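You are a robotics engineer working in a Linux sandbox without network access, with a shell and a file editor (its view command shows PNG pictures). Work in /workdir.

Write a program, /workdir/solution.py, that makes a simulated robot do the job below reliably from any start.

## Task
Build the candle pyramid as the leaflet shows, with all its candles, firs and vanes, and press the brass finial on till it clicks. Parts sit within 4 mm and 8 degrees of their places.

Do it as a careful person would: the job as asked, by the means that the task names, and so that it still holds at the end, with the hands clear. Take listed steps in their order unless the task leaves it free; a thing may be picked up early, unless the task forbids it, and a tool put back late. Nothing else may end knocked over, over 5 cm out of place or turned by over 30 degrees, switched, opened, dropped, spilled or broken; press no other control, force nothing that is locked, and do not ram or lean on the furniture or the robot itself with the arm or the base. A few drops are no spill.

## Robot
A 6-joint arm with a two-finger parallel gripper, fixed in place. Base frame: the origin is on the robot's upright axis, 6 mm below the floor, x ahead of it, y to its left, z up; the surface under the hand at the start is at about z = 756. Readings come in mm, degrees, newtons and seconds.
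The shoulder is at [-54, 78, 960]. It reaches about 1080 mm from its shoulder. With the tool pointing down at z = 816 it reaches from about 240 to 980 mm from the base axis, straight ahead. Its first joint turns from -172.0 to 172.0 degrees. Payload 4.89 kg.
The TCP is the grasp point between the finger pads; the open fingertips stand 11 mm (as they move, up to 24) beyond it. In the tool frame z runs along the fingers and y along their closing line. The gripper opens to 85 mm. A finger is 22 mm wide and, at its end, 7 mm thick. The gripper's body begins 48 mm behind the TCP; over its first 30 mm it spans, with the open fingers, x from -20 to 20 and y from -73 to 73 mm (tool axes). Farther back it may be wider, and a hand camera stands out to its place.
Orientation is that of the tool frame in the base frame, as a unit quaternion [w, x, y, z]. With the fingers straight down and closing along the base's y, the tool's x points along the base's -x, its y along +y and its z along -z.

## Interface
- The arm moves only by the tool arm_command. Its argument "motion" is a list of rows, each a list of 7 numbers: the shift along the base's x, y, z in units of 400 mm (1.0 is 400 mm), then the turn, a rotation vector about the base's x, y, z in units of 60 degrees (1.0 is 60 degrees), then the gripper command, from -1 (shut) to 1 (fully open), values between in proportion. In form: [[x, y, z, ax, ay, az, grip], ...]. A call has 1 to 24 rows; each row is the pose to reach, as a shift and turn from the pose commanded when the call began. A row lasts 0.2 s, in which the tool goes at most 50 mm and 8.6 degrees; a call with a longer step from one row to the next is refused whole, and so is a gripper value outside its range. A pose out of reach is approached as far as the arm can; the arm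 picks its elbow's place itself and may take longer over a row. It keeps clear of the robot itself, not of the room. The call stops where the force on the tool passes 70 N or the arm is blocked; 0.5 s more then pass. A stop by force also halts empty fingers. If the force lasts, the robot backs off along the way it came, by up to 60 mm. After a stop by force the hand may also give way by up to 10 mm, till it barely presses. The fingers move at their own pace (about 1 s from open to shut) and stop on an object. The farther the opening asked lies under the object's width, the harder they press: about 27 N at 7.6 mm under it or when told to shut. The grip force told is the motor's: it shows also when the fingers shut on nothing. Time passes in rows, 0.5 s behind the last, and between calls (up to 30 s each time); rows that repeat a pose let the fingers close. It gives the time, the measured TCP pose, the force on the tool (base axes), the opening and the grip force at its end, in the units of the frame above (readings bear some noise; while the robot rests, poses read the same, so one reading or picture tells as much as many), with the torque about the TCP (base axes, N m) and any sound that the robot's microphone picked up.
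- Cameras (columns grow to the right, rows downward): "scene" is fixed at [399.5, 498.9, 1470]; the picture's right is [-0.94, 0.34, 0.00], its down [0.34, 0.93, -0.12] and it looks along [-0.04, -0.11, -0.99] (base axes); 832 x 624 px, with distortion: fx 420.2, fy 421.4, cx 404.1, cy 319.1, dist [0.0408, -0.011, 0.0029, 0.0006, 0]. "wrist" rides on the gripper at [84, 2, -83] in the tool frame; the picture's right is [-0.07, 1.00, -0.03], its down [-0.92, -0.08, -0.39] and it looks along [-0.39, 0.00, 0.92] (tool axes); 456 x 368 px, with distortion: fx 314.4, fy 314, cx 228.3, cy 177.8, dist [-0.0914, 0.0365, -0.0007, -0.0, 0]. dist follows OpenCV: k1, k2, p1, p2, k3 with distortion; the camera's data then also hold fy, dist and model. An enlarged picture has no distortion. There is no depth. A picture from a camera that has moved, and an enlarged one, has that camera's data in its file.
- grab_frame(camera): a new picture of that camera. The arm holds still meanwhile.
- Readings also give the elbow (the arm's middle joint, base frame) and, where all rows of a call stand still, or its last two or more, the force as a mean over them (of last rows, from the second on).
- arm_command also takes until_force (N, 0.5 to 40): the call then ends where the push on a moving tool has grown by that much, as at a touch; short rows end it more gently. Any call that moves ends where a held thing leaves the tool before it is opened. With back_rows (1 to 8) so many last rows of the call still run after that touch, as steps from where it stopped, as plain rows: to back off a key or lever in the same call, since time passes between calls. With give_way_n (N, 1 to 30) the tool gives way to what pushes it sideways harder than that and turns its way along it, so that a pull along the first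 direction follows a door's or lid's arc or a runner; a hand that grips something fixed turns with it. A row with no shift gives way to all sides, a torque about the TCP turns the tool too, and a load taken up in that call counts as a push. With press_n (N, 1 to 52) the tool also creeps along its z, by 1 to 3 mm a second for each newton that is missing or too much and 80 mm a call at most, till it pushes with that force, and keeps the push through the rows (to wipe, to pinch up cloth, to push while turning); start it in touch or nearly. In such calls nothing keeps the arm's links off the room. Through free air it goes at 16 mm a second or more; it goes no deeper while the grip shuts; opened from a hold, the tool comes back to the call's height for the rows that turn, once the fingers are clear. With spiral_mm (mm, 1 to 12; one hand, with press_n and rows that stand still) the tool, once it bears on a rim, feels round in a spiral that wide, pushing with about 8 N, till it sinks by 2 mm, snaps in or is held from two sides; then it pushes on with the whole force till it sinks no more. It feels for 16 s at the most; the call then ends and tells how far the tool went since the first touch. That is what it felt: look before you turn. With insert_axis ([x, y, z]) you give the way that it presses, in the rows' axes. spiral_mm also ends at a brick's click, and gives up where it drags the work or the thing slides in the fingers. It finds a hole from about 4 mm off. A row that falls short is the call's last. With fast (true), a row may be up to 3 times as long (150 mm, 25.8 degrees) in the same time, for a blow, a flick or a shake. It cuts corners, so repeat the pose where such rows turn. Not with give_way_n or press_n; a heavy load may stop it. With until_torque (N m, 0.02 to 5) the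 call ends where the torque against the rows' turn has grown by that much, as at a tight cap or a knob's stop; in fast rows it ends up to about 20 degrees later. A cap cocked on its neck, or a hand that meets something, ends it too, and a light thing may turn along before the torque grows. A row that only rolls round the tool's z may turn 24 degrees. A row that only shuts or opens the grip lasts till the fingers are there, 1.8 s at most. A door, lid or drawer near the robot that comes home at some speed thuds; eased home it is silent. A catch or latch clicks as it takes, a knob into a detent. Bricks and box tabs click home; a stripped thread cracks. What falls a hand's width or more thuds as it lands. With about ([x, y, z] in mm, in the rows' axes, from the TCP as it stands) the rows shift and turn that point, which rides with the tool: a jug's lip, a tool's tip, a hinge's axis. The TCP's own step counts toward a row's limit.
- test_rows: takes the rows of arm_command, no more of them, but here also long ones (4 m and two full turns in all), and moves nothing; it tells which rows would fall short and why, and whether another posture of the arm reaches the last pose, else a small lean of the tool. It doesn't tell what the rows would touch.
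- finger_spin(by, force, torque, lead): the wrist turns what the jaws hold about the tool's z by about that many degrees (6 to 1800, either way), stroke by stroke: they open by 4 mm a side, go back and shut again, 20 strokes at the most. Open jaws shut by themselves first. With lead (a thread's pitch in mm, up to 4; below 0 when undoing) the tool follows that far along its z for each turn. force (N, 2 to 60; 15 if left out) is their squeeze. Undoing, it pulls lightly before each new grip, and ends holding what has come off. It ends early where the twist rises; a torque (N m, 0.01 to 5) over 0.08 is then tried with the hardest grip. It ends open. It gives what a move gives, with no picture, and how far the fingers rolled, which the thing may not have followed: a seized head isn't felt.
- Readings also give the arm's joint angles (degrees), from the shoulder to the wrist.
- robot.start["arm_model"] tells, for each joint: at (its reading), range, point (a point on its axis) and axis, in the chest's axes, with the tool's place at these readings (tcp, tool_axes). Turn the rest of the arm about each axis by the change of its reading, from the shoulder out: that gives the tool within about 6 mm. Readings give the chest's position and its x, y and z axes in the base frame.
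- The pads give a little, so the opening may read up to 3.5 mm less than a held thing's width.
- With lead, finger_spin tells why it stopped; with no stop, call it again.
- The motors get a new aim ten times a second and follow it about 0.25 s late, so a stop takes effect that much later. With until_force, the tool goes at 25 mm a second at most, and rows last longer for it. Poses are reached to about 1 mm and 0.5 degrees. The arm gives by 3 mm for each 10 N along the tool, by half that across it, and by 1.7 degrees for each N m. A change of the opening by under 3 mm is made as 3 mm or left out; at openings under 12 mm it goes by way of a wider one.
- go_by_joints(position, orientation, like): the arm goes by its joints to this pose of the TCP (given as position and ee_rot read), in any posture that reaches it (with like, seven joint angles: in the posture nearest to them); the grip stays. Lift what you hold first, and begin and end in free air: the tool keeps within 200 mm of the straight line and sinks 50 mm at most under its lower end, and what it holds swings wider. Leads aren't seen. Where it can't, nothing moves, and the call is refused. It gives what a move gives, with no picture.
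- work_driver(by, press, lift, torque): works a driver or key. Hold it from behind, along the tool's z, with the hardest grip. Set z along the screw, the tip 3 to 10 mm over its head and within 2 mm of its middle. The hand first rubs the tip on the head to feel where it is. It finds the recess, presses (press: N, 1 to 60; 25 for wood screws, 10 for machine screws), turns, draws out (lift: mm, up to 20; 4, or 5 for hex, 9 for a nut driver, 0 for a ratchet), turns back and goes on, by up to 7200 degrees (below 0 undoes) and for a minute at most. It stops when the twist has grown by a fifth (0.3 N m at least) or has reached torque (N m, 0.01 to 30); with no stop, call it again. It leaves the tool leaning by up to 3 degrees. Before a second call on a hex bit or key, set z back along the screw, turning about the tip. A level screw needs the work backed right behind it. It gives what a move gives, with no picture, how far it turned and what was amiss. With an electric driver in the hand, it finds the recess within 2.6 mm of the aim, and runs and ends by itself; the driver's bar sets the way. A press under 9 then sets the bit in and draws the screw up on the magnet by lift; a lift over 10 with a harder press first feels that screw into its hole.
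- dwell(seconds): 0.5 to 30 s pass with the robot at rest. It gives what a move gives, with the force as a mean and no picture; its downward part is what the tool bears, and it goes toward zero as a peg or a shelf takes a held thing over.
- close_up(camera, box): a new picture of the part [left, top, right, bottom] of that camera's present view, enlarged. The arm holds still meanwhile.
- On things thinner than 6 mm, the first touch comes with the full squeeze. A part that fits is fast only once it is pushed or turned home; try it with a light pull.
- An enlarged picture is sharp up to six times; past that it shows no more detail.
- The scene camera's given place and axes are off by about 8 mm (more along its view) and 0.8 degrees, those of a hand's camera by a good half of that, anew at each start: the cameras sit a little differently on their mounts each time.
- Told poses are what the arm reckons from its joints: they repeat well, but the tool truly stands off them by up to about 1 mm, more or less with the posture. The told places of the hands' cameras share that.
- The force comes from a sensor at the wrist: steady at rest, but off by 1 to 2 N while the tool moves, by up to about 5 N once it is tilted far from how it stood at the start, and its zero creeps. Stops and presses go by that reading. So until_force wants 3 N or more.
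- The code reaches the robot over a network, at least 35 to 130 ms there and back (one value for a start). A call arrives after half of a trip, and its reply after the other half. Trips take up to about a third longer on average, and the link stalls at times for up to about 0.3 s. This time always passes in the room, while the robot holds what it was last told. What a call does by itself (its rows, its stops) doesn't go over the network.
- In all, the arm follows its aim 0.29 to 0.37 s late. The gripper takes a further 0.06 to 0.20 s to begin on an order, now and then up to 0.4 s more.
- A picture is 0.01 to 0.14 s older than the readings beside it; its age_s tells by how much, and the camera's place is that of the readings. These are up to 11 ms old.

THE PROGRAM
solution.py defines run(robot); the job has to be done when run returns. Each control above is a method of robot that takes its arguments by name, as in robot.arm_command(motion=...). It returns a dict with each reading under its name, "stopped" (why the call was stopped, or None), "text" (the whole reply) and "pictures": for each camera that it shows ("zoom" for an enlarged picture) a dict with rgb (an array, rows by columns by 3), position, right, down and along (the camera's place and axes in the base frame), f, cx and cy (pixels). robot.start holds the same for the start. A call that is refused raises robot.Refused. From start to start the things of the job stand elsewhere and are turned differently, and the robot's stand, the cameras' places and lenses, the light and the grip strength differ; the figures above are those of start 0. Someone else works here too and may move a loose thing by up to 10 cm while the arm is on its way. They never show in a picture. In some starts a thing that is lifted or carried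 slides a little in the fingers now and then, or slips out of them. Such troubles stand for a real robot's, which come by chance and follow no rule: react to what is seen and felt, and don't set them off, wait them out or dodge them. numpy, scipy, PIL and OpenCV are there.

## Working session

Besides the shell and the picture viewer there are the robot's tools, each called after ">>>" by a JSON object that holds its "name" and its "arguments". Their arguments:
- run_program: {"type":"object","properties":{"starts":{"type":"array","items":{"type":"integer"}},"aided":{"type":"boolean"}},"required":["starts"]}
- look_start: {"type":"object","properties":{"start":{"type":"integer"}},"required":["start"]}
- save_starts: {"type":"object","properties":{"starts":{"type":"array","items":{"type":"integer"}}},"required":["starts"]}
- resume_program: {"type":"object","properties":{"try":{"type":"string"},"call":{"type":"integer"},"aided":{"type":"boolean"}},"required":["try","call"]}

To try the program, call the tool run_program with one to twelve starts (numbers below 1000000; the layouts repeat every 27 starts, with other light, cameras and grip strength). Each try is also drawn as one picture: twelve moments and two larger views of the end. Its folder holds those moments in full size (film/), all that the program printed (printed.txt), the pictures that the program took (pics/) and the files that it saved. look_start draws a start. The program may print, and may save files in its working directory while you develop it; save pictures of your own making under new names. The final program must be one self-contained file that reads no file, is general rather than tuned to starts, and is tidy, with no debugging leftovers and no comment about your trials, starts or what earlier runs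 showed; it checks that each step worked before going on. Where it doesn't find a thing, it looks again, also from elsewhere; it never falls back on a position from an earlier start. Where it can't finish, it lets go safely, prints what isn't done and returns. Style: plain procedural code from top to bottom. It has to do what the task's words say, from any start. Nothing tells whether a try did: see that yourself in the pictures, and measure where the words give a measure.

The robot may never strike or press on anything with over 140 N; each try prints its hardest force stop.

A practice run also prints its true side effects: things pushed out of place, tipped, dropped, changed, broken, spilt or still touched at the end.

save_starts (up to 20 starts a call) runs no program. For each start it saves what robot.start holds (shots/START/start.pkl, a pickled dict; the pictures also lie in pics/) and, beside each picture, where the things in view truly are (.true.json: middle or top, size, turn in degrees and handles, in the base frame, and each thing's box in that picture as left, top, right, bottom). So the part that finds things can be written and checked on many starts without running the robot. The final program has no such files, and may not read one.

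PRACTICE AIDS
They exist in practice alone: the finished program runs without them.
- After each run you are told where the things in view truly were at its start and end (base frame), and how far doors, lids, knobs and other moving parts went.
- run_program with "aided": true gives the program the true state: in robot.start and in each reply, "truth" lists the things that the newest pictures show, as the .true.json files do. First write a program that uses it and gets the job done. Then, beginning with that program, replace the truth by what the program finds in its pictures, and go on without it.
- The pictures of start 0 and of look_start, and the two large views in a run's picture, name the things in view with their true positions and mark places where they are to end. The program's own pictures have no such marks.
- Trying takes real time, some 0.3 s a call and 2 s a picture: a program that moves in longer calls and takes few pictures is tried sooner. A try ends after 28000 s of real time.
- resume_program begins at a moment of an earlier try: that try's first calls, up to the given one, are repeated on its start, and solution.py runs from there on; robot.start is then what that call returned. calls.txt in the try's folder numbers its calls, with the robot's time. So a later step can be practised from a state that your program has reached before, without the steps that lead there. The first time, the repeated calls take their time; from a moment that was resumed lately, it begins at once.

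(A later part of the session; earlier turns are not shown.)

>>> {"name": "run_program", "arguments": {"starts": [135,136,138,139,144,149,153,155]}}

```text
start 135: the program ran to its end; ended at 730 s after 528 calls; force stops 0; side effects: none; picture: runs/015_start135/film.png
truly, at the start (base frame, mm): red pyramid candle middle [730.0, 247.0, 799.0], turned -13.0 degrees; red pyramid candle middle [740.0, 290.0, 799.0], turned 77.0 degrees; red pyramid candle middle [750.0, 333.0, 799.0], turned 96.0 degrees; red pyramid candle middle [759.0, 376.0, 799.0], turned 151.0 degrees; white turntable middle [416.0, 277.0, 780.0], turned -107.0 degrees; green peg fir middle [723.0, 352.0, 790.0], turned -69.0 degrees; green peg fir middle [778.0, 179.0, 782.0], turned -173.0 degrees; green peg fir middle [890.0, 264.0, 782.0], turned -114.0 degrees; pyramid shaft middle [799.0, 231.0, 831.0], turned 144.0 degrees; turned pillar middle [812.0, 286.0, 825.0], turned -13.0 degrees; turned pillar middle [804.0, 359.0, 825.0], turned -84.0 degrees; pyramid crossbar middle [837.0, 463.0, 770.0], turned 85.0 degrees; vane hub middle [535.0, 257.0, 771.0], turned 120.0 degrees; pyramid vane middle [284.0, 342.0, 777.0], turned 167.0 degrees; pyramid vane middle [295.0, 388.0, 777.0], turned 167.0 degrees; pyramid vane middle [305.0, 434.0, 777.0], turned 167.0 degrees
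truly, at the end (base frame, mm): red pyramid candle middle [569.0, 456.0, 816.0], turned 39.0 degrees; red pyramid candle middle [441.0, 304.0, 824.0], turned 107.0 degrees; red pyramid candle middle [402.0, 436.0, 799.0], turned -131.0 degrees; red pyramid candle middle [604.0, 373.0, 817.0], turned -94.0 degrees; white turntable middle [416.0, 277.0, 780.0], turned -106.0 degrees; green peg fir middle [723.0, 352.0, 790.0], turned -69.0 degrees; green peg fir middle [778.0, 179.0, 782.0], turned -173.0 degrees; green peg fir middle [890.0, 264.0, 782.0], turned -114.0 degrees; pyramid shaft middle [799.0, 231.0, 831.0], turned 144.0 degrees; turned pillar middle [812.0, 286.0, 825.0], turned -13.0 degrees; turned pillar middle [805.0, 359.0, 825.0], turned -84.0 degrees; pyramid crossbar middle [837.0, 463.0, 770.0], turned 85.0 degrees; vane hub middle [536.0, 257.0, 771.0], turned 120.0 degrees; pyramid vane middle [284.0, 342.0, 777.0], turned 167.0 degrees; pyramid vane middle [295.0, 388.0, 777.0], turned 167.0 degrees; pyramid vane middle [305.0, 434.0, 777.0], turned 167.0 degrees
Setback: the candle did not go in.
Setback: the candle's seat is not where it was.
Setback: the candle's seat is not where it was.
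Setback: the candle's seat is not where it was.
Setback: the candle's seat is not where it was.
Setback: the candle's seat is not where it was.
Setback: the candle's seat is not where it was.
Setback: the candle's seat is not where it was.
Setback: the candle's seat is not where it was.
Not done: candle, turntable, fir, shaft, pillar, crossbar, hub, vane, finial.

start 136: the program ran to its end; ended at 1244 s after 920 calls; force stops 0; side effects: none; picture: runs/015_start136/film.png
truly, at the start (base frame, mm): red pyramid candle middle [676.0, 437.0, 785.0], turned -7.0 degrees; red pyramid candle middle [656.0, 481.0, 785.0], turned 177.0 degrees; red pyramid candle middle [686.0, 525.0, 785.0], turned -30.0 degrees; red pyramid candle middle [692.0, 569.0, 785.0], turned 92.0 degrees; white turntable middle [360.0, 501.0, 767.0], turned -12.0 degrees; green peg fir middle [818.0, 395.0, 769.0], turned 38.0 degrees; green peg fir middle [539.0, 447.0, 776.0], turned 162.0 degrees; green peg fir middle [506.0, 391.0, 769.0], turned 16.0 degrees; pyramid shaft middle [746.0, 428.0, 818.0], turned 31.0 degrees; turned pillar middle [753.0, 484.0, 812.0], turned -7.0 degrees; turned pillar middle [779.0, 518.0, 811.0], turned 165.0 degrees; pyramid crossbar middle [784.0, 627.0, 756.0], turned 41.0 degrees; vane hub middle [460.0, 497.0, 758.0], turned -73.0 degrees; pyramid vane middle [221.0, 487.0, 764.0], turned 173.0 degrees; pyramid vane middle [227.0, 534.0, 764.0], turned 173.0 degrees; pyramid vane middle [232.0, 581.0, 764.0], turned 173.0 degrees
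truly, at the end (base frame, mm): red pyramid candle middle [401.0, 673.0, 802.0], turned -22.0 degrees; red pyramid candle middle [390.0, 583.0, 802.0], turned -155.0 degrees; red pyramid candle middle [566.0, 561.0, 802.0], turned -33.0 degrees; red pyramid candle middle [577.0, 651.0, 802.0], turned 97.0 degrees; white turntable middle [484.0, 617.0, 786.0], turned -7.0 degrees; green peg fir middle [464.0, 591.0, 797.0], turned 74.0 degrees; turned pillar middle [547.0, 610.0, 815.0], turned 7.0 degrees; turned pillar middle [420.0, 625.0, 815.0], turned 177.0 degrees; pyramid crossbar middle [484.0, 617.0, 868.0], turned -7.0 degrees; vane hub middle [484.0, 617.0, 901.0], turned -67.0 degrees; pyramid vane middle [508.0, 558.0, 908.0], turned -67.0 degrees; pyramid vane middle [420.0, 625.0, 908.0], turned 173.0 degrees; pyramid vane middle [459.0, 675.0, 909.0], turned 113.0 degrees; pyramid vane middle [445.0, 566.0, 908.0], turned -127.0 degrees; pyramid vane middle [522.0, 667.0, 909.0], turned 53.0 degrees; pyramid vane middle [547.0, 608.0, 909.0], turned -7.0 degrees
The pyramid is built.

start 138: the program ran to its end; ended at 808 s after 535 calls; force stops 0; side effects: none; picture: runs/015_start138/film.png
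truly, at the start (base frame, mm): red pyramid candle middle [624.0, 475.0, 799.0], turned 81.0 degrees; red pyramid candle middle [627.0, 520.0, 799.0], turned -97.0 degrees; red pyramid candle middle [630.0, 565.0, 799.0], turned 24.0 degrees; red pyramid candle middle [633.0, 611.0, 799.0], turned 18.0 degrees; white turntable middle [286.0, 508.0, 780.0], turned -113.0 degrees; green peg fir middle [604.0, 504.0, 783.0], turned -122.0 degrees; green peg fir middle [527.0, 533.0, 790.0], turned 108.0 degrees; green peg fir middle [591.0, 445.0, 790.0], turned 94.0 degrees; pyramid shaft middle [700.0, 528.0, 832.0], turned -88.0 degrees; turned pillar middle [696.0, 470.0, 826.0], turned 77.0 degrees; turned pillar middle [703.0, 586.0, 826.0], turned -86.0 degrees; pyramid crossbar middle [626.0, 710.0, 769.0], turned 10.0 degrees; vane hub middle [435.0, 472.0, 771.0], turned 17.0 degrees; pyramid vane middle [158.0, 501.0, 777.0], turned 176.0 degrees; pyramid vane middle [162.0, 549.0, 777.0], turned 176.0 degrees; pyramid vane middle [165.0, 597.0, 777.0], turned 176.0 degrees
truly, at the end (base frame, mm): red pyramid candle middle [325.0, 606.0, 816.0], turned 56.0 degrees; red pyramid candle middle [506.0, 595.0, 816.0], turned -123.0 degrees; red pyramid candle middle [511.0, 687.0, 816.0], turned 34.0 degrees; red pyramid candle middle [330.0, 698.0, 816.0], turned 30.0 degrees; white turntable middle [418.0, 647.0, 800.0], turned -124.0 degrees; green peg fir middle [291.0, 525.0, 772.0], turned 145.0 degrees; green peg fir middle [451.0, 644.0, 811.0], turned 59.0 degrees; green peg fir middle [399.0, 619.0, 811.0], turned 124.0 degrees; pyramid shaft middle [700.0, 528.0, 832.0], turned -88.0 degrees; turned pillar middle [696.0, 470.0, 826.0], turned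 77.0 degrees; turned pillar middle [703.0, 586.0, 826.0], turned -86.0 degrees; pyramid crossbar middle [627.0, 710.0, 769.0], turned 10.0 degrees; vane hub middle [436.0, 472.0, 771.0], turned 17.0 degrees; pyramid vane middle [158.0, 501.0, 777.0], turned 176.0 degrees; pyramid vane middle [162.0, 549.0, 777.0], turned 176.0 degrees; pyramid vane middle [165.0, 597.0, 777.0], turned 176.0 degrees
Not done: fir, shaft, pillar, crossbar, hub, vane, finial.

start 139: the program ran to its end; ended at 1530 s after 1006 calls; force stops 0; side effects: none; picture: runs/015_start139/film.png
truly, at the start (base frame, mm): red pyramid candle middle [754.0, 363.0, 792.0], turned -178.0 degrees; red pyramid candle middle [759.0, 429.0, 792.0], turned -141.0 degrees; red pyramid candle middle [766.0, 473.0, 792.0], turned -9.0 degrees; red pyramid candle middle [773.0, 517.0, 792.0], turned 74.0 degrees; white turntable middle [440.0, 466.0, 773.0], turned -16.0 degrees; green peg fir middle [908.0, 419.0, 775.0], turned 85.0 degrees; green peg fir middle [897.0, 351.0, 775.0], turned 47.0 degrees; green peg fir middle [650.0, 333.0, 775.0], turned 64.0 degrees; pyramid shaft middle [794.0, 369.0, 825.0], turned -153.0 degrees; turned pillar middle [831.0, 430.0, 818.0], turned -9.0 degrees; turned pillar middle [840.0, 487.0, 818.0], turned -9.0 degrees; pyramid crossbar middle [805.0, 603.0, 762.0], turned -24.0 degrees; vane hub middle [561.0, 409.0, 764.0], turned -17.0 degrees; pyramid vane middle [297.0, 450.0, 770.0], turned 171.0 degrees; pyramid vane middle [304.0, 497.0, 770.0], turned 171.0 degrees; pyramid vane middle [312.0, 544.0, 770.0], turned 171.0 degrees
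truly, at the end (base frame, mm): red pyramid candle middle [484.0, 631.0, 809.0], turned 66.0 degrees; red pyramid candle middle [470.0, 541.0, 809.0], turned -125.0 degrees; red pyramid candle middle [647.0, 513.0, 809.0], turned -5.0 degrees; red pyramid candle middle [660.0, 604.0, 809.0], turned 73.0 degrees; white turntable middle [565.0, 572.0, 793.0], turned -7.0 degrees; green peg fir middle [546.0, 545.0, 804.0], turned -96.0 degrees; green peg fir middle [539.0, 581.0, 793.0], turned 179.0 degrees; pyramid shaft middle [566.0, 571.0, 860.0], turned -132.0 degrees; turned pillar middle [501.0, 582.0, 821.0], turned 2.0 degrees; pyramid crossbar middle [565.0, 571.0, 874.0], turned -9.0 degrees; vane hub middle [566.0, 570.0, 909.0], turned -8.0 degrees; pyramid vane middle [503.0, 579.0, 918.0], turned 171.0 degrees; pyramid vane middle [585.0, 705.0, 759.0], turned -17.0 degrees; pyramid vane middle [630.0, 561.0, 914.0], turned -8.0 degrees; pyramid vane middle [590.0, 510.0, 912.0], turned -68.0 degrees; pyramid vane middle [526.0, 520.0, 914.0], turned -129.0 degrees
Setback: a turntable is not where it was.
Setback: the vane sits too badly in the fingers to be placed.
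Setback: the vane sits too badly in the fingers to be placed.
Setback: the vane is not in its place.
Setback: the vane can't be taken where it is.
Setback: the vane can't be taken where it is.
Setback: the vane can't be taken where it is.
Setback: the vane can't be taken where it is.
Setback: the vane can't be taken where it is.
Setback: the vane can't be taken where it is.
Setback: the vane can't be taken where it is.
Not done: vane, finial.

start 144: the program ran to its end; ended at 827 s after 515 calls; force stops 0; side effects: none; picture: runs/015_start144/film.png
truly, at the start (base frame, mm): red pyramid candle middle [596.0, 505.0, 789.0], turned 170.0 degrees; red pyramid candle middle [584.0, 571.0, 789.0], turned -113.0 degrees; red pyramid candle middle [575.0, 615.0, 789.0], turned -113.0 degrees; red pyramid candle middle [537.0, 657.0, 789.0], turned -50.0 degrees; white turntable middle [302.0, 470.0, 770.0], turned 151.0 degrees; green peg fir middle [517.0, 452.0, 772.0], turned -146.0 degrees; green peg fir middle [710.0, 481.0, 772.0], turned 25.0 degrees; green peg fir middle [533.0, 523.0, 781.0], turned -150.0 degrees; pyramid shaft middle [664.0, 540.0, 822.0], turned -125.0 degrees; turned pillar middle [652.0, 597.0, 816.0], turned -25.0 degrees; turned pillar middle [615.0, 656.0, 816.0], turned -117.0 degrees; pyramid crossbar middle [644.0, 807.0, 759.0], turned 33.0 degrees; vane hub middle [397.0, 445.0, 761.0], turned -165.0 degrees; pyramid vane middle [87.0, 373.0, 755.0], turned 171.0 degrees; pyramid vane middle [128.0, 476.0, 767.0], turned -169.0 degrees; pyramid vane middle [118.0, 524.0, 767.0], turned -169.0 degrees
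truly, at the end (base frame, mm): red pyramid candle middle [463.0, 621.0, 807.0], turned -152.0 degrees; red pyramid candle middle [387.0, 526.0, 789.0], turned -180.0 degrees; red pyramid candle middle [405.0, 691.0, 807.0], turned -70.0 degrees; red pyramid candle middle [259.0, 583.0, 807.0], turned -140.0 degrees; white turntable middle [348.0, 450.0, 770.0], turned 163.0 degrees; green peg fir middle [517.0, 452.0, 772.0], turned -146.0 degrees; green peg fir middle [710.0, 481.0, 772.0], turned 25.0 degrees; green peg fir middle [562.0, 576.0, 781.0], turned -146.0 degrees; pyramid shaft middle [697.0, 541.0, 822.0], turned -124.0 degrees; turned pillar middle [693.0, 608.0, 816.0], turned -25.0 degrees; turned pillar middle [598.0, 630.0, 777.0], turned 120.0 degrees; pyramid crossbar middle [682.0, 818.0, 759.0], turned 33.0 degrees; vane hub middle [438.0, 454.0, 761.0], turned -165.0 degrees; pyramid vane middle [86.0, 377.0, 752.0], turned 174.0 degrees; pyramid vane middle [169.0, 484.0, 767.0], turned -168.0 degrees; pyramid vane middle [159.0, 531.0, 767.0], turned -168.0 degrees
Setback: the candle is not in its place.
Setback: the candle's seat is not where it was.
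Setback: a candle is not where it was.
Setback: the candle's seat is not where it was.
Setback: the candle's seat is not where it was.
Setback: the candle's seat is not where it was.
Setback: the fingers met something on the way to a candle.
Setback: the candle's seat is not where it was.
Setback: the candle's seat is not where it was.
Not done: candle, turntable, fir, shaft, pillar, crossbar, hub, vane, finial.

start 149: the program ran to its end; ended at 1435 s after 1029 calls; force stops 0; side effects: none; picture: runs/015_start149/film.png
truly, at the start (base frame, mm): red pyramid candle middle [692.0, 272.0, 792.0], turned 12.0 degrees; red pyramid candle middle [703.0, 314.0, 792.0], turned -56.0 degrees; red pyramid candle middle [686.0, 359.0, 792.0], turned 47.0 degrees; red pyramid candle middle [724.0, 398.0, 792.0], turned -68.0 degrees; white turntable middle [374.0, 383.0, 774.0], turned -120.0 degrees; green peg fir middle [588.0, 268.0, 784.0], turned 13.0 degrees; green peg fir middle [430.0, 262.0, 776.0], turned -83.0 degrees; green peg fir middle [858.0, 345.0, 776.0], turned -17.0 degrees; pyramid shaft middle [767.0, 371.0, 824.0], turned 86.0 degrees; turned pillar middle [773.0, 308.0, 818.0], turned -14.0 degrees; turned pillar middle [760.0, 254.0, 818.0], turned 151.0 degrees; pyramid crossbar middle [730.0, 484.0, 764.0], turned -45.0 degrees; vane hub middle [495.0, 351.0, 766.0], turned 171.0 degrees; pyramid vane middle [255.0, 378.0, 771.0], turned 166.0 degrees; pyramid vane middle [267.0, 423.0, 771.0], turned 166.0 degrees; pyramid vane middle [278.0, 468.0, 771.0], turned 166.0 degrees
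truly, at the end (base frame, mm): red pyramid candle middle [454.0, 536.0, 809.0], turned 51.0 degrees; red pyramid candle middle [623.0, 492.0, 809.0], turned -110.0 degrees; red pyramid candle middle [431.0, 449.0, 809.0], turned 59.0 degrees; red pyramid candle middle [600.0, 405.0, 809.0], turned -51.0 degrees; white turntable middle [527.0, 470.0, 793.0], turned -134.0 degrees; green peg fir middle [559.0, 462.0, 804.0], turned -101.0 degrees; green peg fir middle [505.0, 448.0, 804.0], turned -150.0 degrees; turned pillar middle [466.0, 487.0, 821.0], turned 0.0 degrees; turned pillar middle [588.0, 455.0, 821.0], turned 149.0 degrees; pyramid crossbar middle [528.0, 470.0, 873.0], turned -15.0 degrees; vane hub middle [528.0, 471.0, 907.0], turned 165.0 degrees; pyramid vane middle [588.0, 454.0, 913.0], turned -15.0 degrees; pyramid vane middle [468.0, 487.0, 914.0], turned 165.0 degrees; pyramid vane middle [484.0, 426.0, 914.0], turned -135.0 degrees; pyramid vane middle [544.0, 410.0, 913.0], turned -75.0 degrees; pyramid vane middle [572.0, 515.0, 913.0], turned 45.0 degrees
Setback: the vane sits too badly in the fingers to be placed.
Setback: the vane sits too badly in the fingers to be placed.
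Setback: the vane sits too badly in the fingers to be placed.
Setback: the vane sits too badly in the fingers to be placed.
Setback: the vane sits too badly in the fingers to be placed.
The pyramid is built.

start 153: the program ran to its end; ended at 926 s after 588 calls; force stops 0; side effects: none; picture: runs/015_start153/film.png
truly, at the start (base frame, mm): red pyramid candle middle [800.0, 217.0, 787.0], turned 4.0 degrees; red pyramid candle middle [833.0, 278.0, 787.0], turned -178.0 degrees; red pyramid candle middle [845.0, 324.0, 787.0], turned 74.0 degrees; red pyramid candle middle [838.0, 386.0, 787.0], turned 180.0 degrees; white turntable middle [489.0, 322.0, 767.0], turned 61.0 degrees; green peg fir middle [681.0, 203.0, 769.0], turned -68.0 degrees; green peg fir middle [643.0, 324.0, 777.0], turned -44.0 degrees; green peg fir middle [690.0, 275.0, 777.0], turned 130.0 degrees; pyramid shaft middle [932.0, 351.0, 821.0], turned 25.0 degrees; turned pillar middle [908.0, 272.0, 815.0], turned -15.0 degrees; turned pillar middle [893.0, 214.0, 815.0], turned -100.0 degrees; pyramid crossbar middle [971.0, 443.0, 756.0], turned 100.0 degrees; vane hub middle [607.0, 272.0, 758.0], turned 160.0 degrees; pyramid vane middle [352.0, 349.0, 764.0], turned 166.0 degrees; pyramid vane middle [365.0, 398.0, 764.0], turned 165.0 degrees; pyramid vane middle [377.0, 446.0, 764.0], turned 165.0 degrees
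truly, at the end (base frame, mm): red pyramid candle middle [542.0, 426.0, 805.0], turned 36.0 degrees; red pyramid candle middle [566.0, 518.0, 805.0], turned 168.0 degrees; red pyramid candle middle [747.0, 471.0, 805.0], turned 93.0 degrees; red pyramid candle middle [722.0, 378.0, 805.0], turned 158.0 degrees; white turntable middle [645.0, 448.0, 788.0], turned 104.0 degrees; green peg fir middle [678.0, 438.0, 799.0], turned -107.0 degrees; green peg fir middle [636.0, 481.0, 799.0], turned 15.0 degrees; green peg fir middle [620.0, 424.0, 799.0], turned 118.0 degrees; pyramid shaft middle [645.0, 448.0, 858.0], turned 28.0 degrees; turned pillar middle [579.0, 466.0, 818.0], turned -15.0 degrees; turned pillar middle [710.0, 431.0, 818.0], turned -72.0 degrees; pyramid crossbar middle [971.0, 443.0, 756.0], turned 100.0 degrees; vane hub middle [607.0, 272.0, 758.0], turned 160.0 degrees; pyramid vane middle [352.0, 349.0, 764.0], turned 165.0 degrees; pyramid vane middle [365.0, 398.0, 764.0], turned 165.0 degrees; pyramid vane middle [377.0, 446.0, 764.0], turned 165.0 degrees
Setback: the crossbar can't be taken where it is.
Setback: the crossbar can't be taken where it is.
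Setback: the crossbar can't be taken where it is.
Setback: the crossbar can't be taken where it is.
Setback: the crossbar can't be taken where it is.
Setback: the crossbar can't be taken where it is.
Not done: crossbar, hub, vane, finial.

start 155: the program ran to its end; ended at 1607 s after 1084 calls; force stops 0; side effects: none; picture: runs/015_start155/film.png
truly, at the start (base frame, mm): red pyramid candle middle [687.0, 270.0, 793.0], turned 98.0 degrees; red pyramid candle middle [667.0, 312.0, 793.0], turned 1.0 degrees; red pyramid candle middle [704.0, 355.0, 793.0], turned 170.0 degrees; red pyramid candle middle [708.0, 420.0, 793.0], turned -150.0 degrees; white turntable middle [411.0, 333.0, 775.0], turned 37.0 degrees; green peg fir middle [763.0, 195.0, 777.0], turned -9.0 degrees; green peg fir middle [579.0, 234.0, 777.0], turned 32.0 degrees; green peg fir middle [557.0, 343.0, 785.0], turned -162.0 degrees; pyramid shaft middle [748.0, 311.0, 826.0], turned 125.0 degrees; turned pillar middle [731.0, 246.0, 819.0], turned 141.0 degrees; turned pillar middle [777.0, 365.0, 819.0], turned 1.0 degrees; pyramid crossbar middle [816.0, 502.0, 765.0], turned -153.0 degrees; vane hub middle [477.0, 258.0, 765.0], turned -44.0 degrees; pyramid vane middle [149.0, 333.0, 757.0], turned 118.0 degrees; pyramid vane middle [254.0, 398.0, 772.0], turned 169.0 degrees; pyramid vane middle [263.0, 444.0, 772.0], turned 169.0 degrees
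truly, at the end (base frame, mm): red pyramid candle middle [418.0, 434.0, 810.0], turned 153.0 degrees; red pyramid candle middle [435.0, 521.0, 810.0], turned 31.0 degrees; red pyramid candle middle [606.0, 488.0, 810.0], turned -156.0 degrees; red pyramid candle middle [589.0, 400.0, 810.0], turned -149.0 degrees; white turntable middle [512.0, 461.0, 794.0], turned -12.0 degrees; green peg fir middle [491.0, 437.0, 805.0], turned -53.0 degrees; green peg fir middle [502.0, 491.0, 805.0], turned 49.0 degrees; green peg fir middle [544.0, 454.0, 805.0], turned -179.0 degrees; pyramid shaft middle [513.0, 460.0, 860.0], turned 139.0 degrees; turned pillar middle [574.0, 448.0, 822.0], turned 169.0 degrees; turned pillar middle [450.0, 473.0, 822.0], turned 16.0 degrees; pyramid crossbar middle [512.0, 461.0, 874.0], turned 169.0 degrees; vane hub middle [513.0, 460.0, 908.0], turned -11.0 degrees; pyramid vane middle [554.0, 507.0, 916.0], turned 49.0 degrees; pyramid vane middle [575.0, 448.0, 913.0], turned -11.0 degrees; pyramid vane middle [534.0, 400.0, 912.0], turned -71.0 degrees
Setback: the finial can't be taken where it is.
Setback: the finial can't be taken where it is.
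Setback: the finial can't be taken where it is.
Setback: the finial can't be taken where it is.
Setback: the finial can't be taken where it is.
Setback: the finial can't be taken where it is.
Setback: the finial can't be taken where it is.
Setback: the finial can't be taken where it is.
Setback: the finial can't be taken where it is.
Setback: the vane is not in its place.
Setback: a vane is not where it was.
Setback: a vane is not where it was.
Setback: a vane is not where it was.
Setback: a vane is not where it was.
Setback: a vane is not where it was.
Setback: a vane is not where it was.
Setback: a vane is not where it was.
Setback: a vane is not where it was.
Not done: vane, finial.
```

```bash
cd /workdir && wc -l src/* dev/*.py && ls runs | tail -20 && cat src/10_basics.py src/20_shapes.py
```

```text
   146 src/10_basics.py
   185 src/20_shapes.py
   116 src/30_robot.py
   105 src/35_clear.py
   151 src/40_fit.py
   183 src/45_search.py
   119 src/50_survey.py
   117 src/60_plan.py
   101 src/70_places.py
   133 src/75_look.py
   297 src/80_steps.py
    52 dev/ba.py
    42 dev/dims.py
     8 dev/ed.py
    21 dev/gather.py
    54 dev/hooks.py
    56 dev/lib.py
    12 dev/mont.py
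    24 dev/ortho.py
    25 dev/rect.py
    17 dev/sheet.py
    17 dev/show.py
    15 dev/t_base.py
     9 dev/t_cal.py
    23 dev/t_dims.py
    31 dev/t_dims2.py
    12 dev/t_hold.py
     9 dev/t_mat.py
    17 dev/t_plan.py
    14 dev/t_search.py
    15 dev/t_view.py
    20 dev/v.py
    54 dev/x.py
  2200 total
011_start127
011_start128
011_start129
011_start130
011_start131
011_start132
011_start133
011_start134
012_start113
012_start122
013_start122
014_start113
015_start135
015_start136
015_start138
015_start139
015_start144
015_start149
015_start153
015_start155
"""Builds the candle pyramid: finds every part with the hand camera, plans a grasp, fits it and checks it."""
import functools
import itertools

import cv2
import numpy as np
from scipy.optimize import least_squares
from scipy.spatial import ConvexHull, cKDTree
from scipy.spatial.transform import Rotation

# Lengths are in mm and angles in degrees. A pose is a 4 x 4 matrix.
X, Y, Z = np.eye(3)
S = {}  # what is known of the robot and the work


# ---------------------------------------------------------------- poses

def shift(x=0.0, y=0.0, z=0.0):
    pose = np.eye(4)
    pose[:3, 3] = x, y, z
    return pose


def turn(vector):
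    pose = np.eye(4)
    pose[:3, :3] = cv2.Rodrigues(np.radians(vector))[0]
    return pose


def inv(pose):
    return np.linalg.inv(pose)


def carry(pose, points):
    return np.asarray(points) @ pose[:3, :3].T + pose[:3, 3]


def norm(vectors):
    return np.sqrt((np.asarray(vectors) ** 2).sum(-1))


def unit(vectors):
    return vectors / np.maximum(norm(vectors), 1e-9)[..., None]


def wrap(angle, period=360):
    return (angle + period / 2) % period - period / 2


def bearing(vector):
    return np.degrees(np.arctan2(vector[1], vector[0]))


def angle_between(a, b):
    return np.degrees(np.arccos(np.clip((unit(a) * unit(b)).sum(-1), -1, 1)))


def turn_between(a, b):
    return Rotation.from_matrix(b[:3, :3] @ a[:3, :3].T).as_rotvec(degrees=True)


def turn_about(point, vector):
    return shift(*point) @ turn(vector) @ shift(*-np.asarray(point))


def level(pose):
    """The pose with the same place and heading, stood upright."""
    return shift(*pose[:3, 3]) @ turn(Z * bearing(pose[:3, 0]))


def between(a, b, share):
    return shift(*(b[:3, 3] - a[:3, 3]) * share) @ turn_about(a[:3, 3], turn_between(a, b) * share) @ a


def line(a, b, step=45.0):
    """Poses from a (left out) straight to b, no farther apart than one row may go."""
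    count = int(max(1, np.ceil(norm(b[:3, 3] - a[:3, 3]) / step), np.ceil(norm(turn_between(a, b)) / 8)))
    return [between(a, b, row / count) for row in range(1, count + 1)]


# ---------------------------------------------------------------- the arm's geometry

def read_arm(start):
    model = start["arm_model"]
    point, axis = np.array(model["point"]), np.array(model["axis"])
    S["shoulder"] = point[0] + start["chest position"]
    S["offset"] = (point[5] - point[0]) @ axis[1]
    S["upper"], S["fore"] = norm(np.cross(point[[3, 4]] - point[[1, 3]], axis[1]))
    S["wrist"] = abs((point[6] - point[5]) @ axis[5])
    S["hand"] = (np.array(model["tcp"]) - point[5]) @ axis[6]
    S["limits"] = np.delete(model["range"], 2, axis=0)


def posture(poses):
    """Joint angles for tool poses (elbow up), the stretch that the arm has to spare, and the wrist's axes."""
    poses = np.asarray(poses).reshape(-1, 4, 4)
    x, z = poses[:, :3, 0], poses[:, :3, 2]
    centre = poses[:, :3, 3] - S["hand"] * z - S["shoulder"]
    pan = np.arctan2(centre[:, 1], centre[:, 0]) - np.arcsin(np.minimum(1, S["offset"] / norm(centre[:, :2])))
    ahead = np.c_[np.cos(pan), np.sin(pan), 0 * pan]
    side = np.cross(Z, ahead)
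    link = unit(np.cross(side, z))
    joint = centre + S["wrist"] * link
    out, up = (joint * ahead).sum(1), joint[:, 2]
    span, a, b = np.hypot(out, up), S["upper"], S["fore"]
    elbow = np.arccos(np.clip((span ** 2 - a * a - b * b) / (2 * a * b), -1, 1))
    lift = np.arctan2(out, up) - np.arctan2(b * np.sin(elbow), a + b * np.cos(elbow))
    bend = lift + elbow - np.arctan2(link[:, 2], -(link * ahead).sum(1))
    swing = np.arccos(np.clip((side * z).sum(1), -1, 1))
    roll = np.arctan2((np.cross(link, x) * z).sum(1), (link * x).sum(1))
    return np.degrees(np.c_[pan, lift, elbow, bend, swing, roll]), a + b - span, side, link


def pose_at(joints):
    pan, lift, elbow, bend, swing, roll = joints
    return (shift(*S["shoulder"]) @ turn(Z * pan) @ turn(Y * lift) @ shift(0, S["offset"], S["upper"])
            @ turn(Y * elbow) @ shift(z=S["fore"]) @ turn(-Y * bend) @ shift(x=S["wrist"])
            @ turn(X * (90 - swing)) @ turn(Y * 180) @ turn(Z * roll) @ shift(z=S["hand"]))


def reachable(poses, spare=1.0):
    joints, stretch, _, _ = posture(poses)
    inside = ((joints > S["limits"][:, 0] + 2) & (joints < S["limits"][:, 1] - 2)).all(1)
    unfolded = (joints[:, 2] < 152) & (joints[:, 1] > -40) & (abs(joints[:, 4] - 90) < 65)
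    return inside & unfolded & (stretch >= spare)


def drawn_in(pose, spare):
    """The pose, moved level toward the robot as far as it takes to leave that much stretch to spare."""
    for _ in range(12):
        short = spare - posture(pose)[1][0]
        if short < 0.02:
            break
        pose = shift(*unit((S["shoulder"] - pose[:3, 3])[:2]) * short) @ pose
    return pose


def sweep(a, b):
    """Poses from a (left out) to b with all joints turning evenly."""
    first, last = posture([a, b])[0]
    fine = np.array([pose_at(first + (last - first) * t) for t in np.linspace(0, 1, 13)])
    pace = max(max(norm(q[:3, 3] - p[:3, 3]) / 45, norm(turn_between(p, q)) / 7.8) for p, q in zip(fine, fine[1:]))
    count = max(1, int(np.ceil(12 * pace)))
    return [pose_at(first + (last - first) * t) for t in np.arange(1, count) / count] + [b]


# ---------------------------------------------------------------- shapes

def circle(radius, x=0.0, y=0.0):
    angles = np.radians(np.arange(0, 360, 7.5))
    return np.c_[np.cos(angles), np.sin(angles)] * radius + [x, y]


def oblong(x0, x1, y0, y1):
    return np.array([[x0, y0], [x1, y0], [x1, y1], [x0, y1]], float)


def rounded(length, width, radius):
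    corners = oblong(length / 2 - radius, radius - length / 2, width / 2 - radius, radius - width / 2)
    return np.vstack([np.roll(circle(radius, *corner), -12 * k, 0)[:13:2] for k, corner in enumerate(corners)])


def ring(outline, z):
    return np.c_[outline, np.full(len(outline), z)]


def prism(outline, bottom, top):
    """A solid is a stack of rings."""
    return np.array([ring(outline, bottom), ring(outline, top)])


def lathe(profile, x=0.0, y=0.0):
    return np.array([ring(circle(radius, x, y), z) for radius, z in profile])


def spread(starts, ends, step):
    """Points spread evenly over line segments, the segment of each and the length that it stands for."""
    counts = np.ceil(norm(ends - starts) / step).astype(int)
    which = np.repeat(np.arange(len(starts)), counts)
    share = (np.arange(len(which)) - (counts.cumsum() - counts)[which] + 0.5) / counts[which]
    return starts[which] + (ends - starts)[which] * share[:, None], which, norm(ends - starts)[which] / counts[which]


def solid_edges(rings):
    """All edges of a solid: their ends and the normals of the two faces that meet there."""
    onward = np.roll(rings, -1, 1)
    walls = unit(np.cross((onward - rings)[:-1], np.diff(rings, axis=0)))
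    lid = np.broadcast_to(unit(np.cross(rings[0], onward[0]).sum(0)), rings[:1].shape)
    faces = np.vstack([-lid, walls, lid])
    return np.vstack([np.stack([rings, onward, faces[:-1], faces[1:]], 2).reshape(-1, 4, 3),
                      np.stack([rings[:-1], rings[1:], walls, np.roll(walls, 1, 1)], 2).swapaxes(0, 1).reshape(-1, 4, 3)])


def make_shape(solids, holes=(), scale=1.0, step=1.0):
    """Edge points to fit to pictures, convex pieces that hide things, and skin points to keep clear of."""
    solids = [solid * scale for solid in solids]
    edges = [solid_edges(solid) for solid in solids]
    plain = sum(map(len, edges))
    for rim in holes:
        onward = np.roll(rim, -1, 0)
        facing_out = np.broadcast_to(unit(np.cross(rim, onward).sum(0)), rim.shape)
        edges.append(np.stack([rim * scale, onward * scale, facing_out, facing_out], 1))
    edges = np.vstack(edges)
    points, which, lengths = spread(edges[:, 0], edges[:, 1], step)
    planes, skin = [], []
    for solid in solids:
        solid = solid[:, ::3 if solid.shape[1] == 48 and np.ptp(solid[..., 0]) < 40 else 1]
        for pair in zip(solid, solid[1:]):
            if norm(pair[0].mean(0) - pair[1].mean(0)) > 1.6:
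                planes.append(np.unique(ConvexHull(np.vstack(pair)).equations.round(4), axis=0))
        closed = np.vstack([0 * solid[:1] + solid[0].mean(0), solid, 0 * solid[:1] + solid[-1].mean(0)])
        for low, high in zip(closed, closed[1:]):
            for share in np.linspace(0, 1, 2 + int(norm(high - low).max() / (2 * step))):
                hoop = low + (high - low) * share
                skin += [hoop, spread(hoop, np.roll(hoop, -1, 0), 2 * step)[0]]
    skin = np.vstack(skin)
    skin = skin[np.unique(np.floor(skin / (3 * step)), axis=0, return_index=True)[1]]
    corners = np.vstack([solid.reshape(-1, 3) for solid in solids])
    corners = corners[ConvexHull(corners).vertices]
    middle = (corners.min(0) + corners.max(0)) / 2
    return {"points": points, "lengths": lengths, "along": unit(edges[:, 1] - edges[:, 0])[which],
            "faces": edges[which, 2:], "sharp": (angle_between(edges[:, 2], edges[:, 3]) > 35)[which],
            "rim": which >= plain, "planes": np.vstack(planes), "pieces": np.cumsum([0, *map(len, planes[:-1])]),
            "skin": skin, "corners": corners, "middle": middle, "radius": norm(corners - middle).max()}


# The kit at its full size; the base tells the size of the one on the table.
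CUPS = [(94, 48), (-94, 48), (94, -48), (-94, -48)]
POSTS = [(68, 0), (-68, 0)]
FIR_SEATS = [turn(Z * angle) @ shift(35, 0, 8) for angle in (0, 120, 240)]
VANE_SEATS = [turn(Z * angle) @ shift(23, 0, 16) for angle in (0, 180, 60, 240, 120, 300)]
RACKS = {"vane rack": (290, 36, 15), "fir rack": (140, 26, 7.6), "candle rack": (171, 28, 15.3),
         "pillar rack": (150, 28, 14)}
PILLAR = [(4.3, 0), (5.5, 1.5), (5.5, 15), (9.5, 15), (9.5, 29), (5.9, 33), (8.5, 39), (5.9, 44.5), (9, 53)]
PROFILES = {
    "cup": [(16, 0), (16, 0.6), (9.8, 0.6), (9.8, 14.1)],
    "pin": [(12.7, 0), (12.7, 3), (3, 3), (3, 13.6), (1.8, 15)],
    "candle": [(5.5, 0), (7, 1.5), (7, 69.6), (3, 74.1), (0.7, 74.1), (0.7, 81.1)],
    "turntable": [(50, 0), (50, 8), (10.5, 8), (10.5, 34)],
    "fir": [(1.7, 0), (3, 1.3), (3, 7), (11.5, 7), (11.5, 19), (6.5, 28), (9.5, 28), (4, 40), (6.8, 40), (0.6, 55)],
    "shaft": [(3.5, 0), (5, 1.5), (5, 47.6), (7.5, 50), (7.5, 70), (5, 72), (5, 115), (3, 115), (3, 142), (2.2, 143)],
    "pillar": PILLAR + [(radius, 130 - z) for radius, z in PILLAR[::-1]],
    "hub": [(31.8, 0), (31.8, 16)],
    "finial": [(9, 0), (9, 23.9), (3.9, 29.1), (0.6, 36)],
}
BLADE = [(20.9, 8), (82.6, 20), (88.1, 16.9), (93.8, 2.2)]
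ROUND = ("candle", "fir", "shaft", "pillar", "finial")
# Colours as log(red / green) and log(blue / green): the palest and the deepest shade, and the tolerance.
COLOURS = {"red": ((1.4, 0), (2.2, 0.3), 0.55), "green": ((-0.5, -0.45), (-0.8, -0.7), 0.3),
           "white": ((0, 0), (0.02, -0.04), 0.12), "orange": ((0.37, -0.38), (0.72, -0.72), 0.22),
           "pale": ((0.05, -0.24), (0.2, -0.52), 0.15), "honey": ((0.15, -0.42), (0.6, -0.85), 0.22),
           "brass": ((0.2, -0.85), (0.45, -2), 0.4), "brown": ((0.28, -0.22), (0.5, -0.42), 0.2),
           "blue": ((-0.06, 0.1), (-0.3, 0.4), 0.12)}
PAINT = {"candle": "red", "fir": "green", "turntable": "white", "shaft": "honey", "vane": "pale", "finial": "brass",
         "leaflet": "white", **dict.fromkeys(RACKS, "brown"),
         **dict.fromkeys(("base", "pillar", "crossbar", "hub"), "orange")}
FAINT = {"finial": 0.6, "fir": 0.8, "pillar": 0.8}  # the share of their edges that show
STEPS = {"candle": 4, "turntable": 1, "fir": 3, "shaft": 1, "pillar": 2, "crossbar": 1, "hub": 1, "vane": 6, "finial": 1}
PERIOD = {"turntable": 120, "hub": 60, "crossbar": 180, **dict.fromkeys(RACKS, 180)}
MAT, MAT_BORDER, MAT_THICKNESS, BASE_THICKNESS = (359, 164), 7, 8, 18


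def kit_solids():
    """For each kind of thing, its solids and the rims of its holes."""
    square = ring(oblong(-1, 1, -1, 1) * 3.33, 0)
    hub_holes = [ring(circle(3.35), 16)] + [carry(seat, square) for seat in VANE_SEATS]
    kit = {kind: ([lathe(PROFILES[kind])], []) for kind in ("candle", "fir", "shaft", "pillar")}
    kit["base"] = ([prism(rounded(229.6, 137.8, 16), -17, 0), lathe(PROFILES["pin"])]
                   + [lathe(PROFILES["cup"], *cup) for cup in CUPS],
                   [ring(circle(5.8, *post), 0) for post in POSTS] + [ring(circle(7.3, *cup), 14.1) for cup in CUPS])
    kit["turntable"] = ([lathe(PROFILES["turntable"])],
                        [ring(circle(5.15), 34)] + [carry(seat, ring(circle(3.25), 0)) for seat in FIR_SEATS])
    kit["crossbar"] = ([prism(rounded(167.7, 25.8, 11.7), 0, 12)],
                       [ring(circle(5.2), 12)] + [ring(circle(5.7, *post), 12) for post in POSTS])
    kit["hub"] = ([lathe(PROFILES["hub"])], hub_holes)
    kit["vane"] = ([prism(oblong(-4.2, 30.4, -5.9, 5.9), 0, 10), prism(oblong(-3, 3, -3, 3), -10.4, 0),
                    carry(shift(z=5) @ turn(X * 27.5), prism([(x, -y) for x, y in BLADE] + BLADE[::-1], -1, 1))], [])
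    kit["finial"] = ([lathe(PROFILES["finial"])], [ring(circle(3.3), 0)[::-1]])
    for kind, (length, width, height) in RACKS.items():
        kit[kind] = ([prism(rounded(length, width, 4), 0, height)], [])
    return kit


def make_shapes(scale):
    S["scale"] = scale
    S["shapes"] = {kind: make_shape(solids, holes, scale) for kind, (solids, holes) in kit_solids().items()}
    S["shapes"]["leaflet"] = make_shape([prism(oblong(-202, 202, 0, 290), -3, 0)], step=3)


def fingertip(width):
    """How far the fingertips stand beyond the TCP at this opening."""
    return np.sqrt(57.15 ** 2 - (width / 2 - 6) ** 2) - 33.15


def finger_boxes(width):
    """Pad, its support and the links of the finger on the tool's +y side, each as its low and its high corner."""
    y, z = width / 2, fingertip(width)
    return np.array([[(-11, y, z - 37.5), (11, y + 7, z)], [(-7.5, y + 7, z - 40), (7.5, y + 13.5, z - 6.5)],
                     [(-14, y + 1, z - 60), (14, y + 25, z - 37)], [(-19, y + 1, -95), (19, y + 42, z - 43)]])


@functools.cache
def hand_shape(width):
    boxes = [prism(oblong(low[0] - 1, high[0] + 1, low[1] - 0.6, high[1] + 1), low[2], high[2] + 1)
             for low, high in finger_boxes(width)]
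    return make_shape(boxes + [carry(turn(Z * 180), box) for box in boxes], step=20)


def new_thing(kind, pose):
    return {"kind": kind, "pose": pose, "shape": S["shapes"][kind], "built": False}


def middle_of(thing):
    return carry(thing["pose"], thing["shape"]["middle"])


def corners_of(thing):
    return carry(thing["pose"], thing["shape"]["corners"])


def others(*left_out):
    return [thing for thing in S["things"] if all(thing is not one for one in left_out)]


def depth_in(thing, points):
    """How deep the points lie inside the thing; outside it this is negative."""
    shape = thing["shape"]
    heights = carry(inv(thing["pose"]), points) @ shape["planes"][:, :3].T + shape["planes"][:, 3]
    return -np.maximum.reduceat(heights, shape["pieces"], 1).min(1)
```

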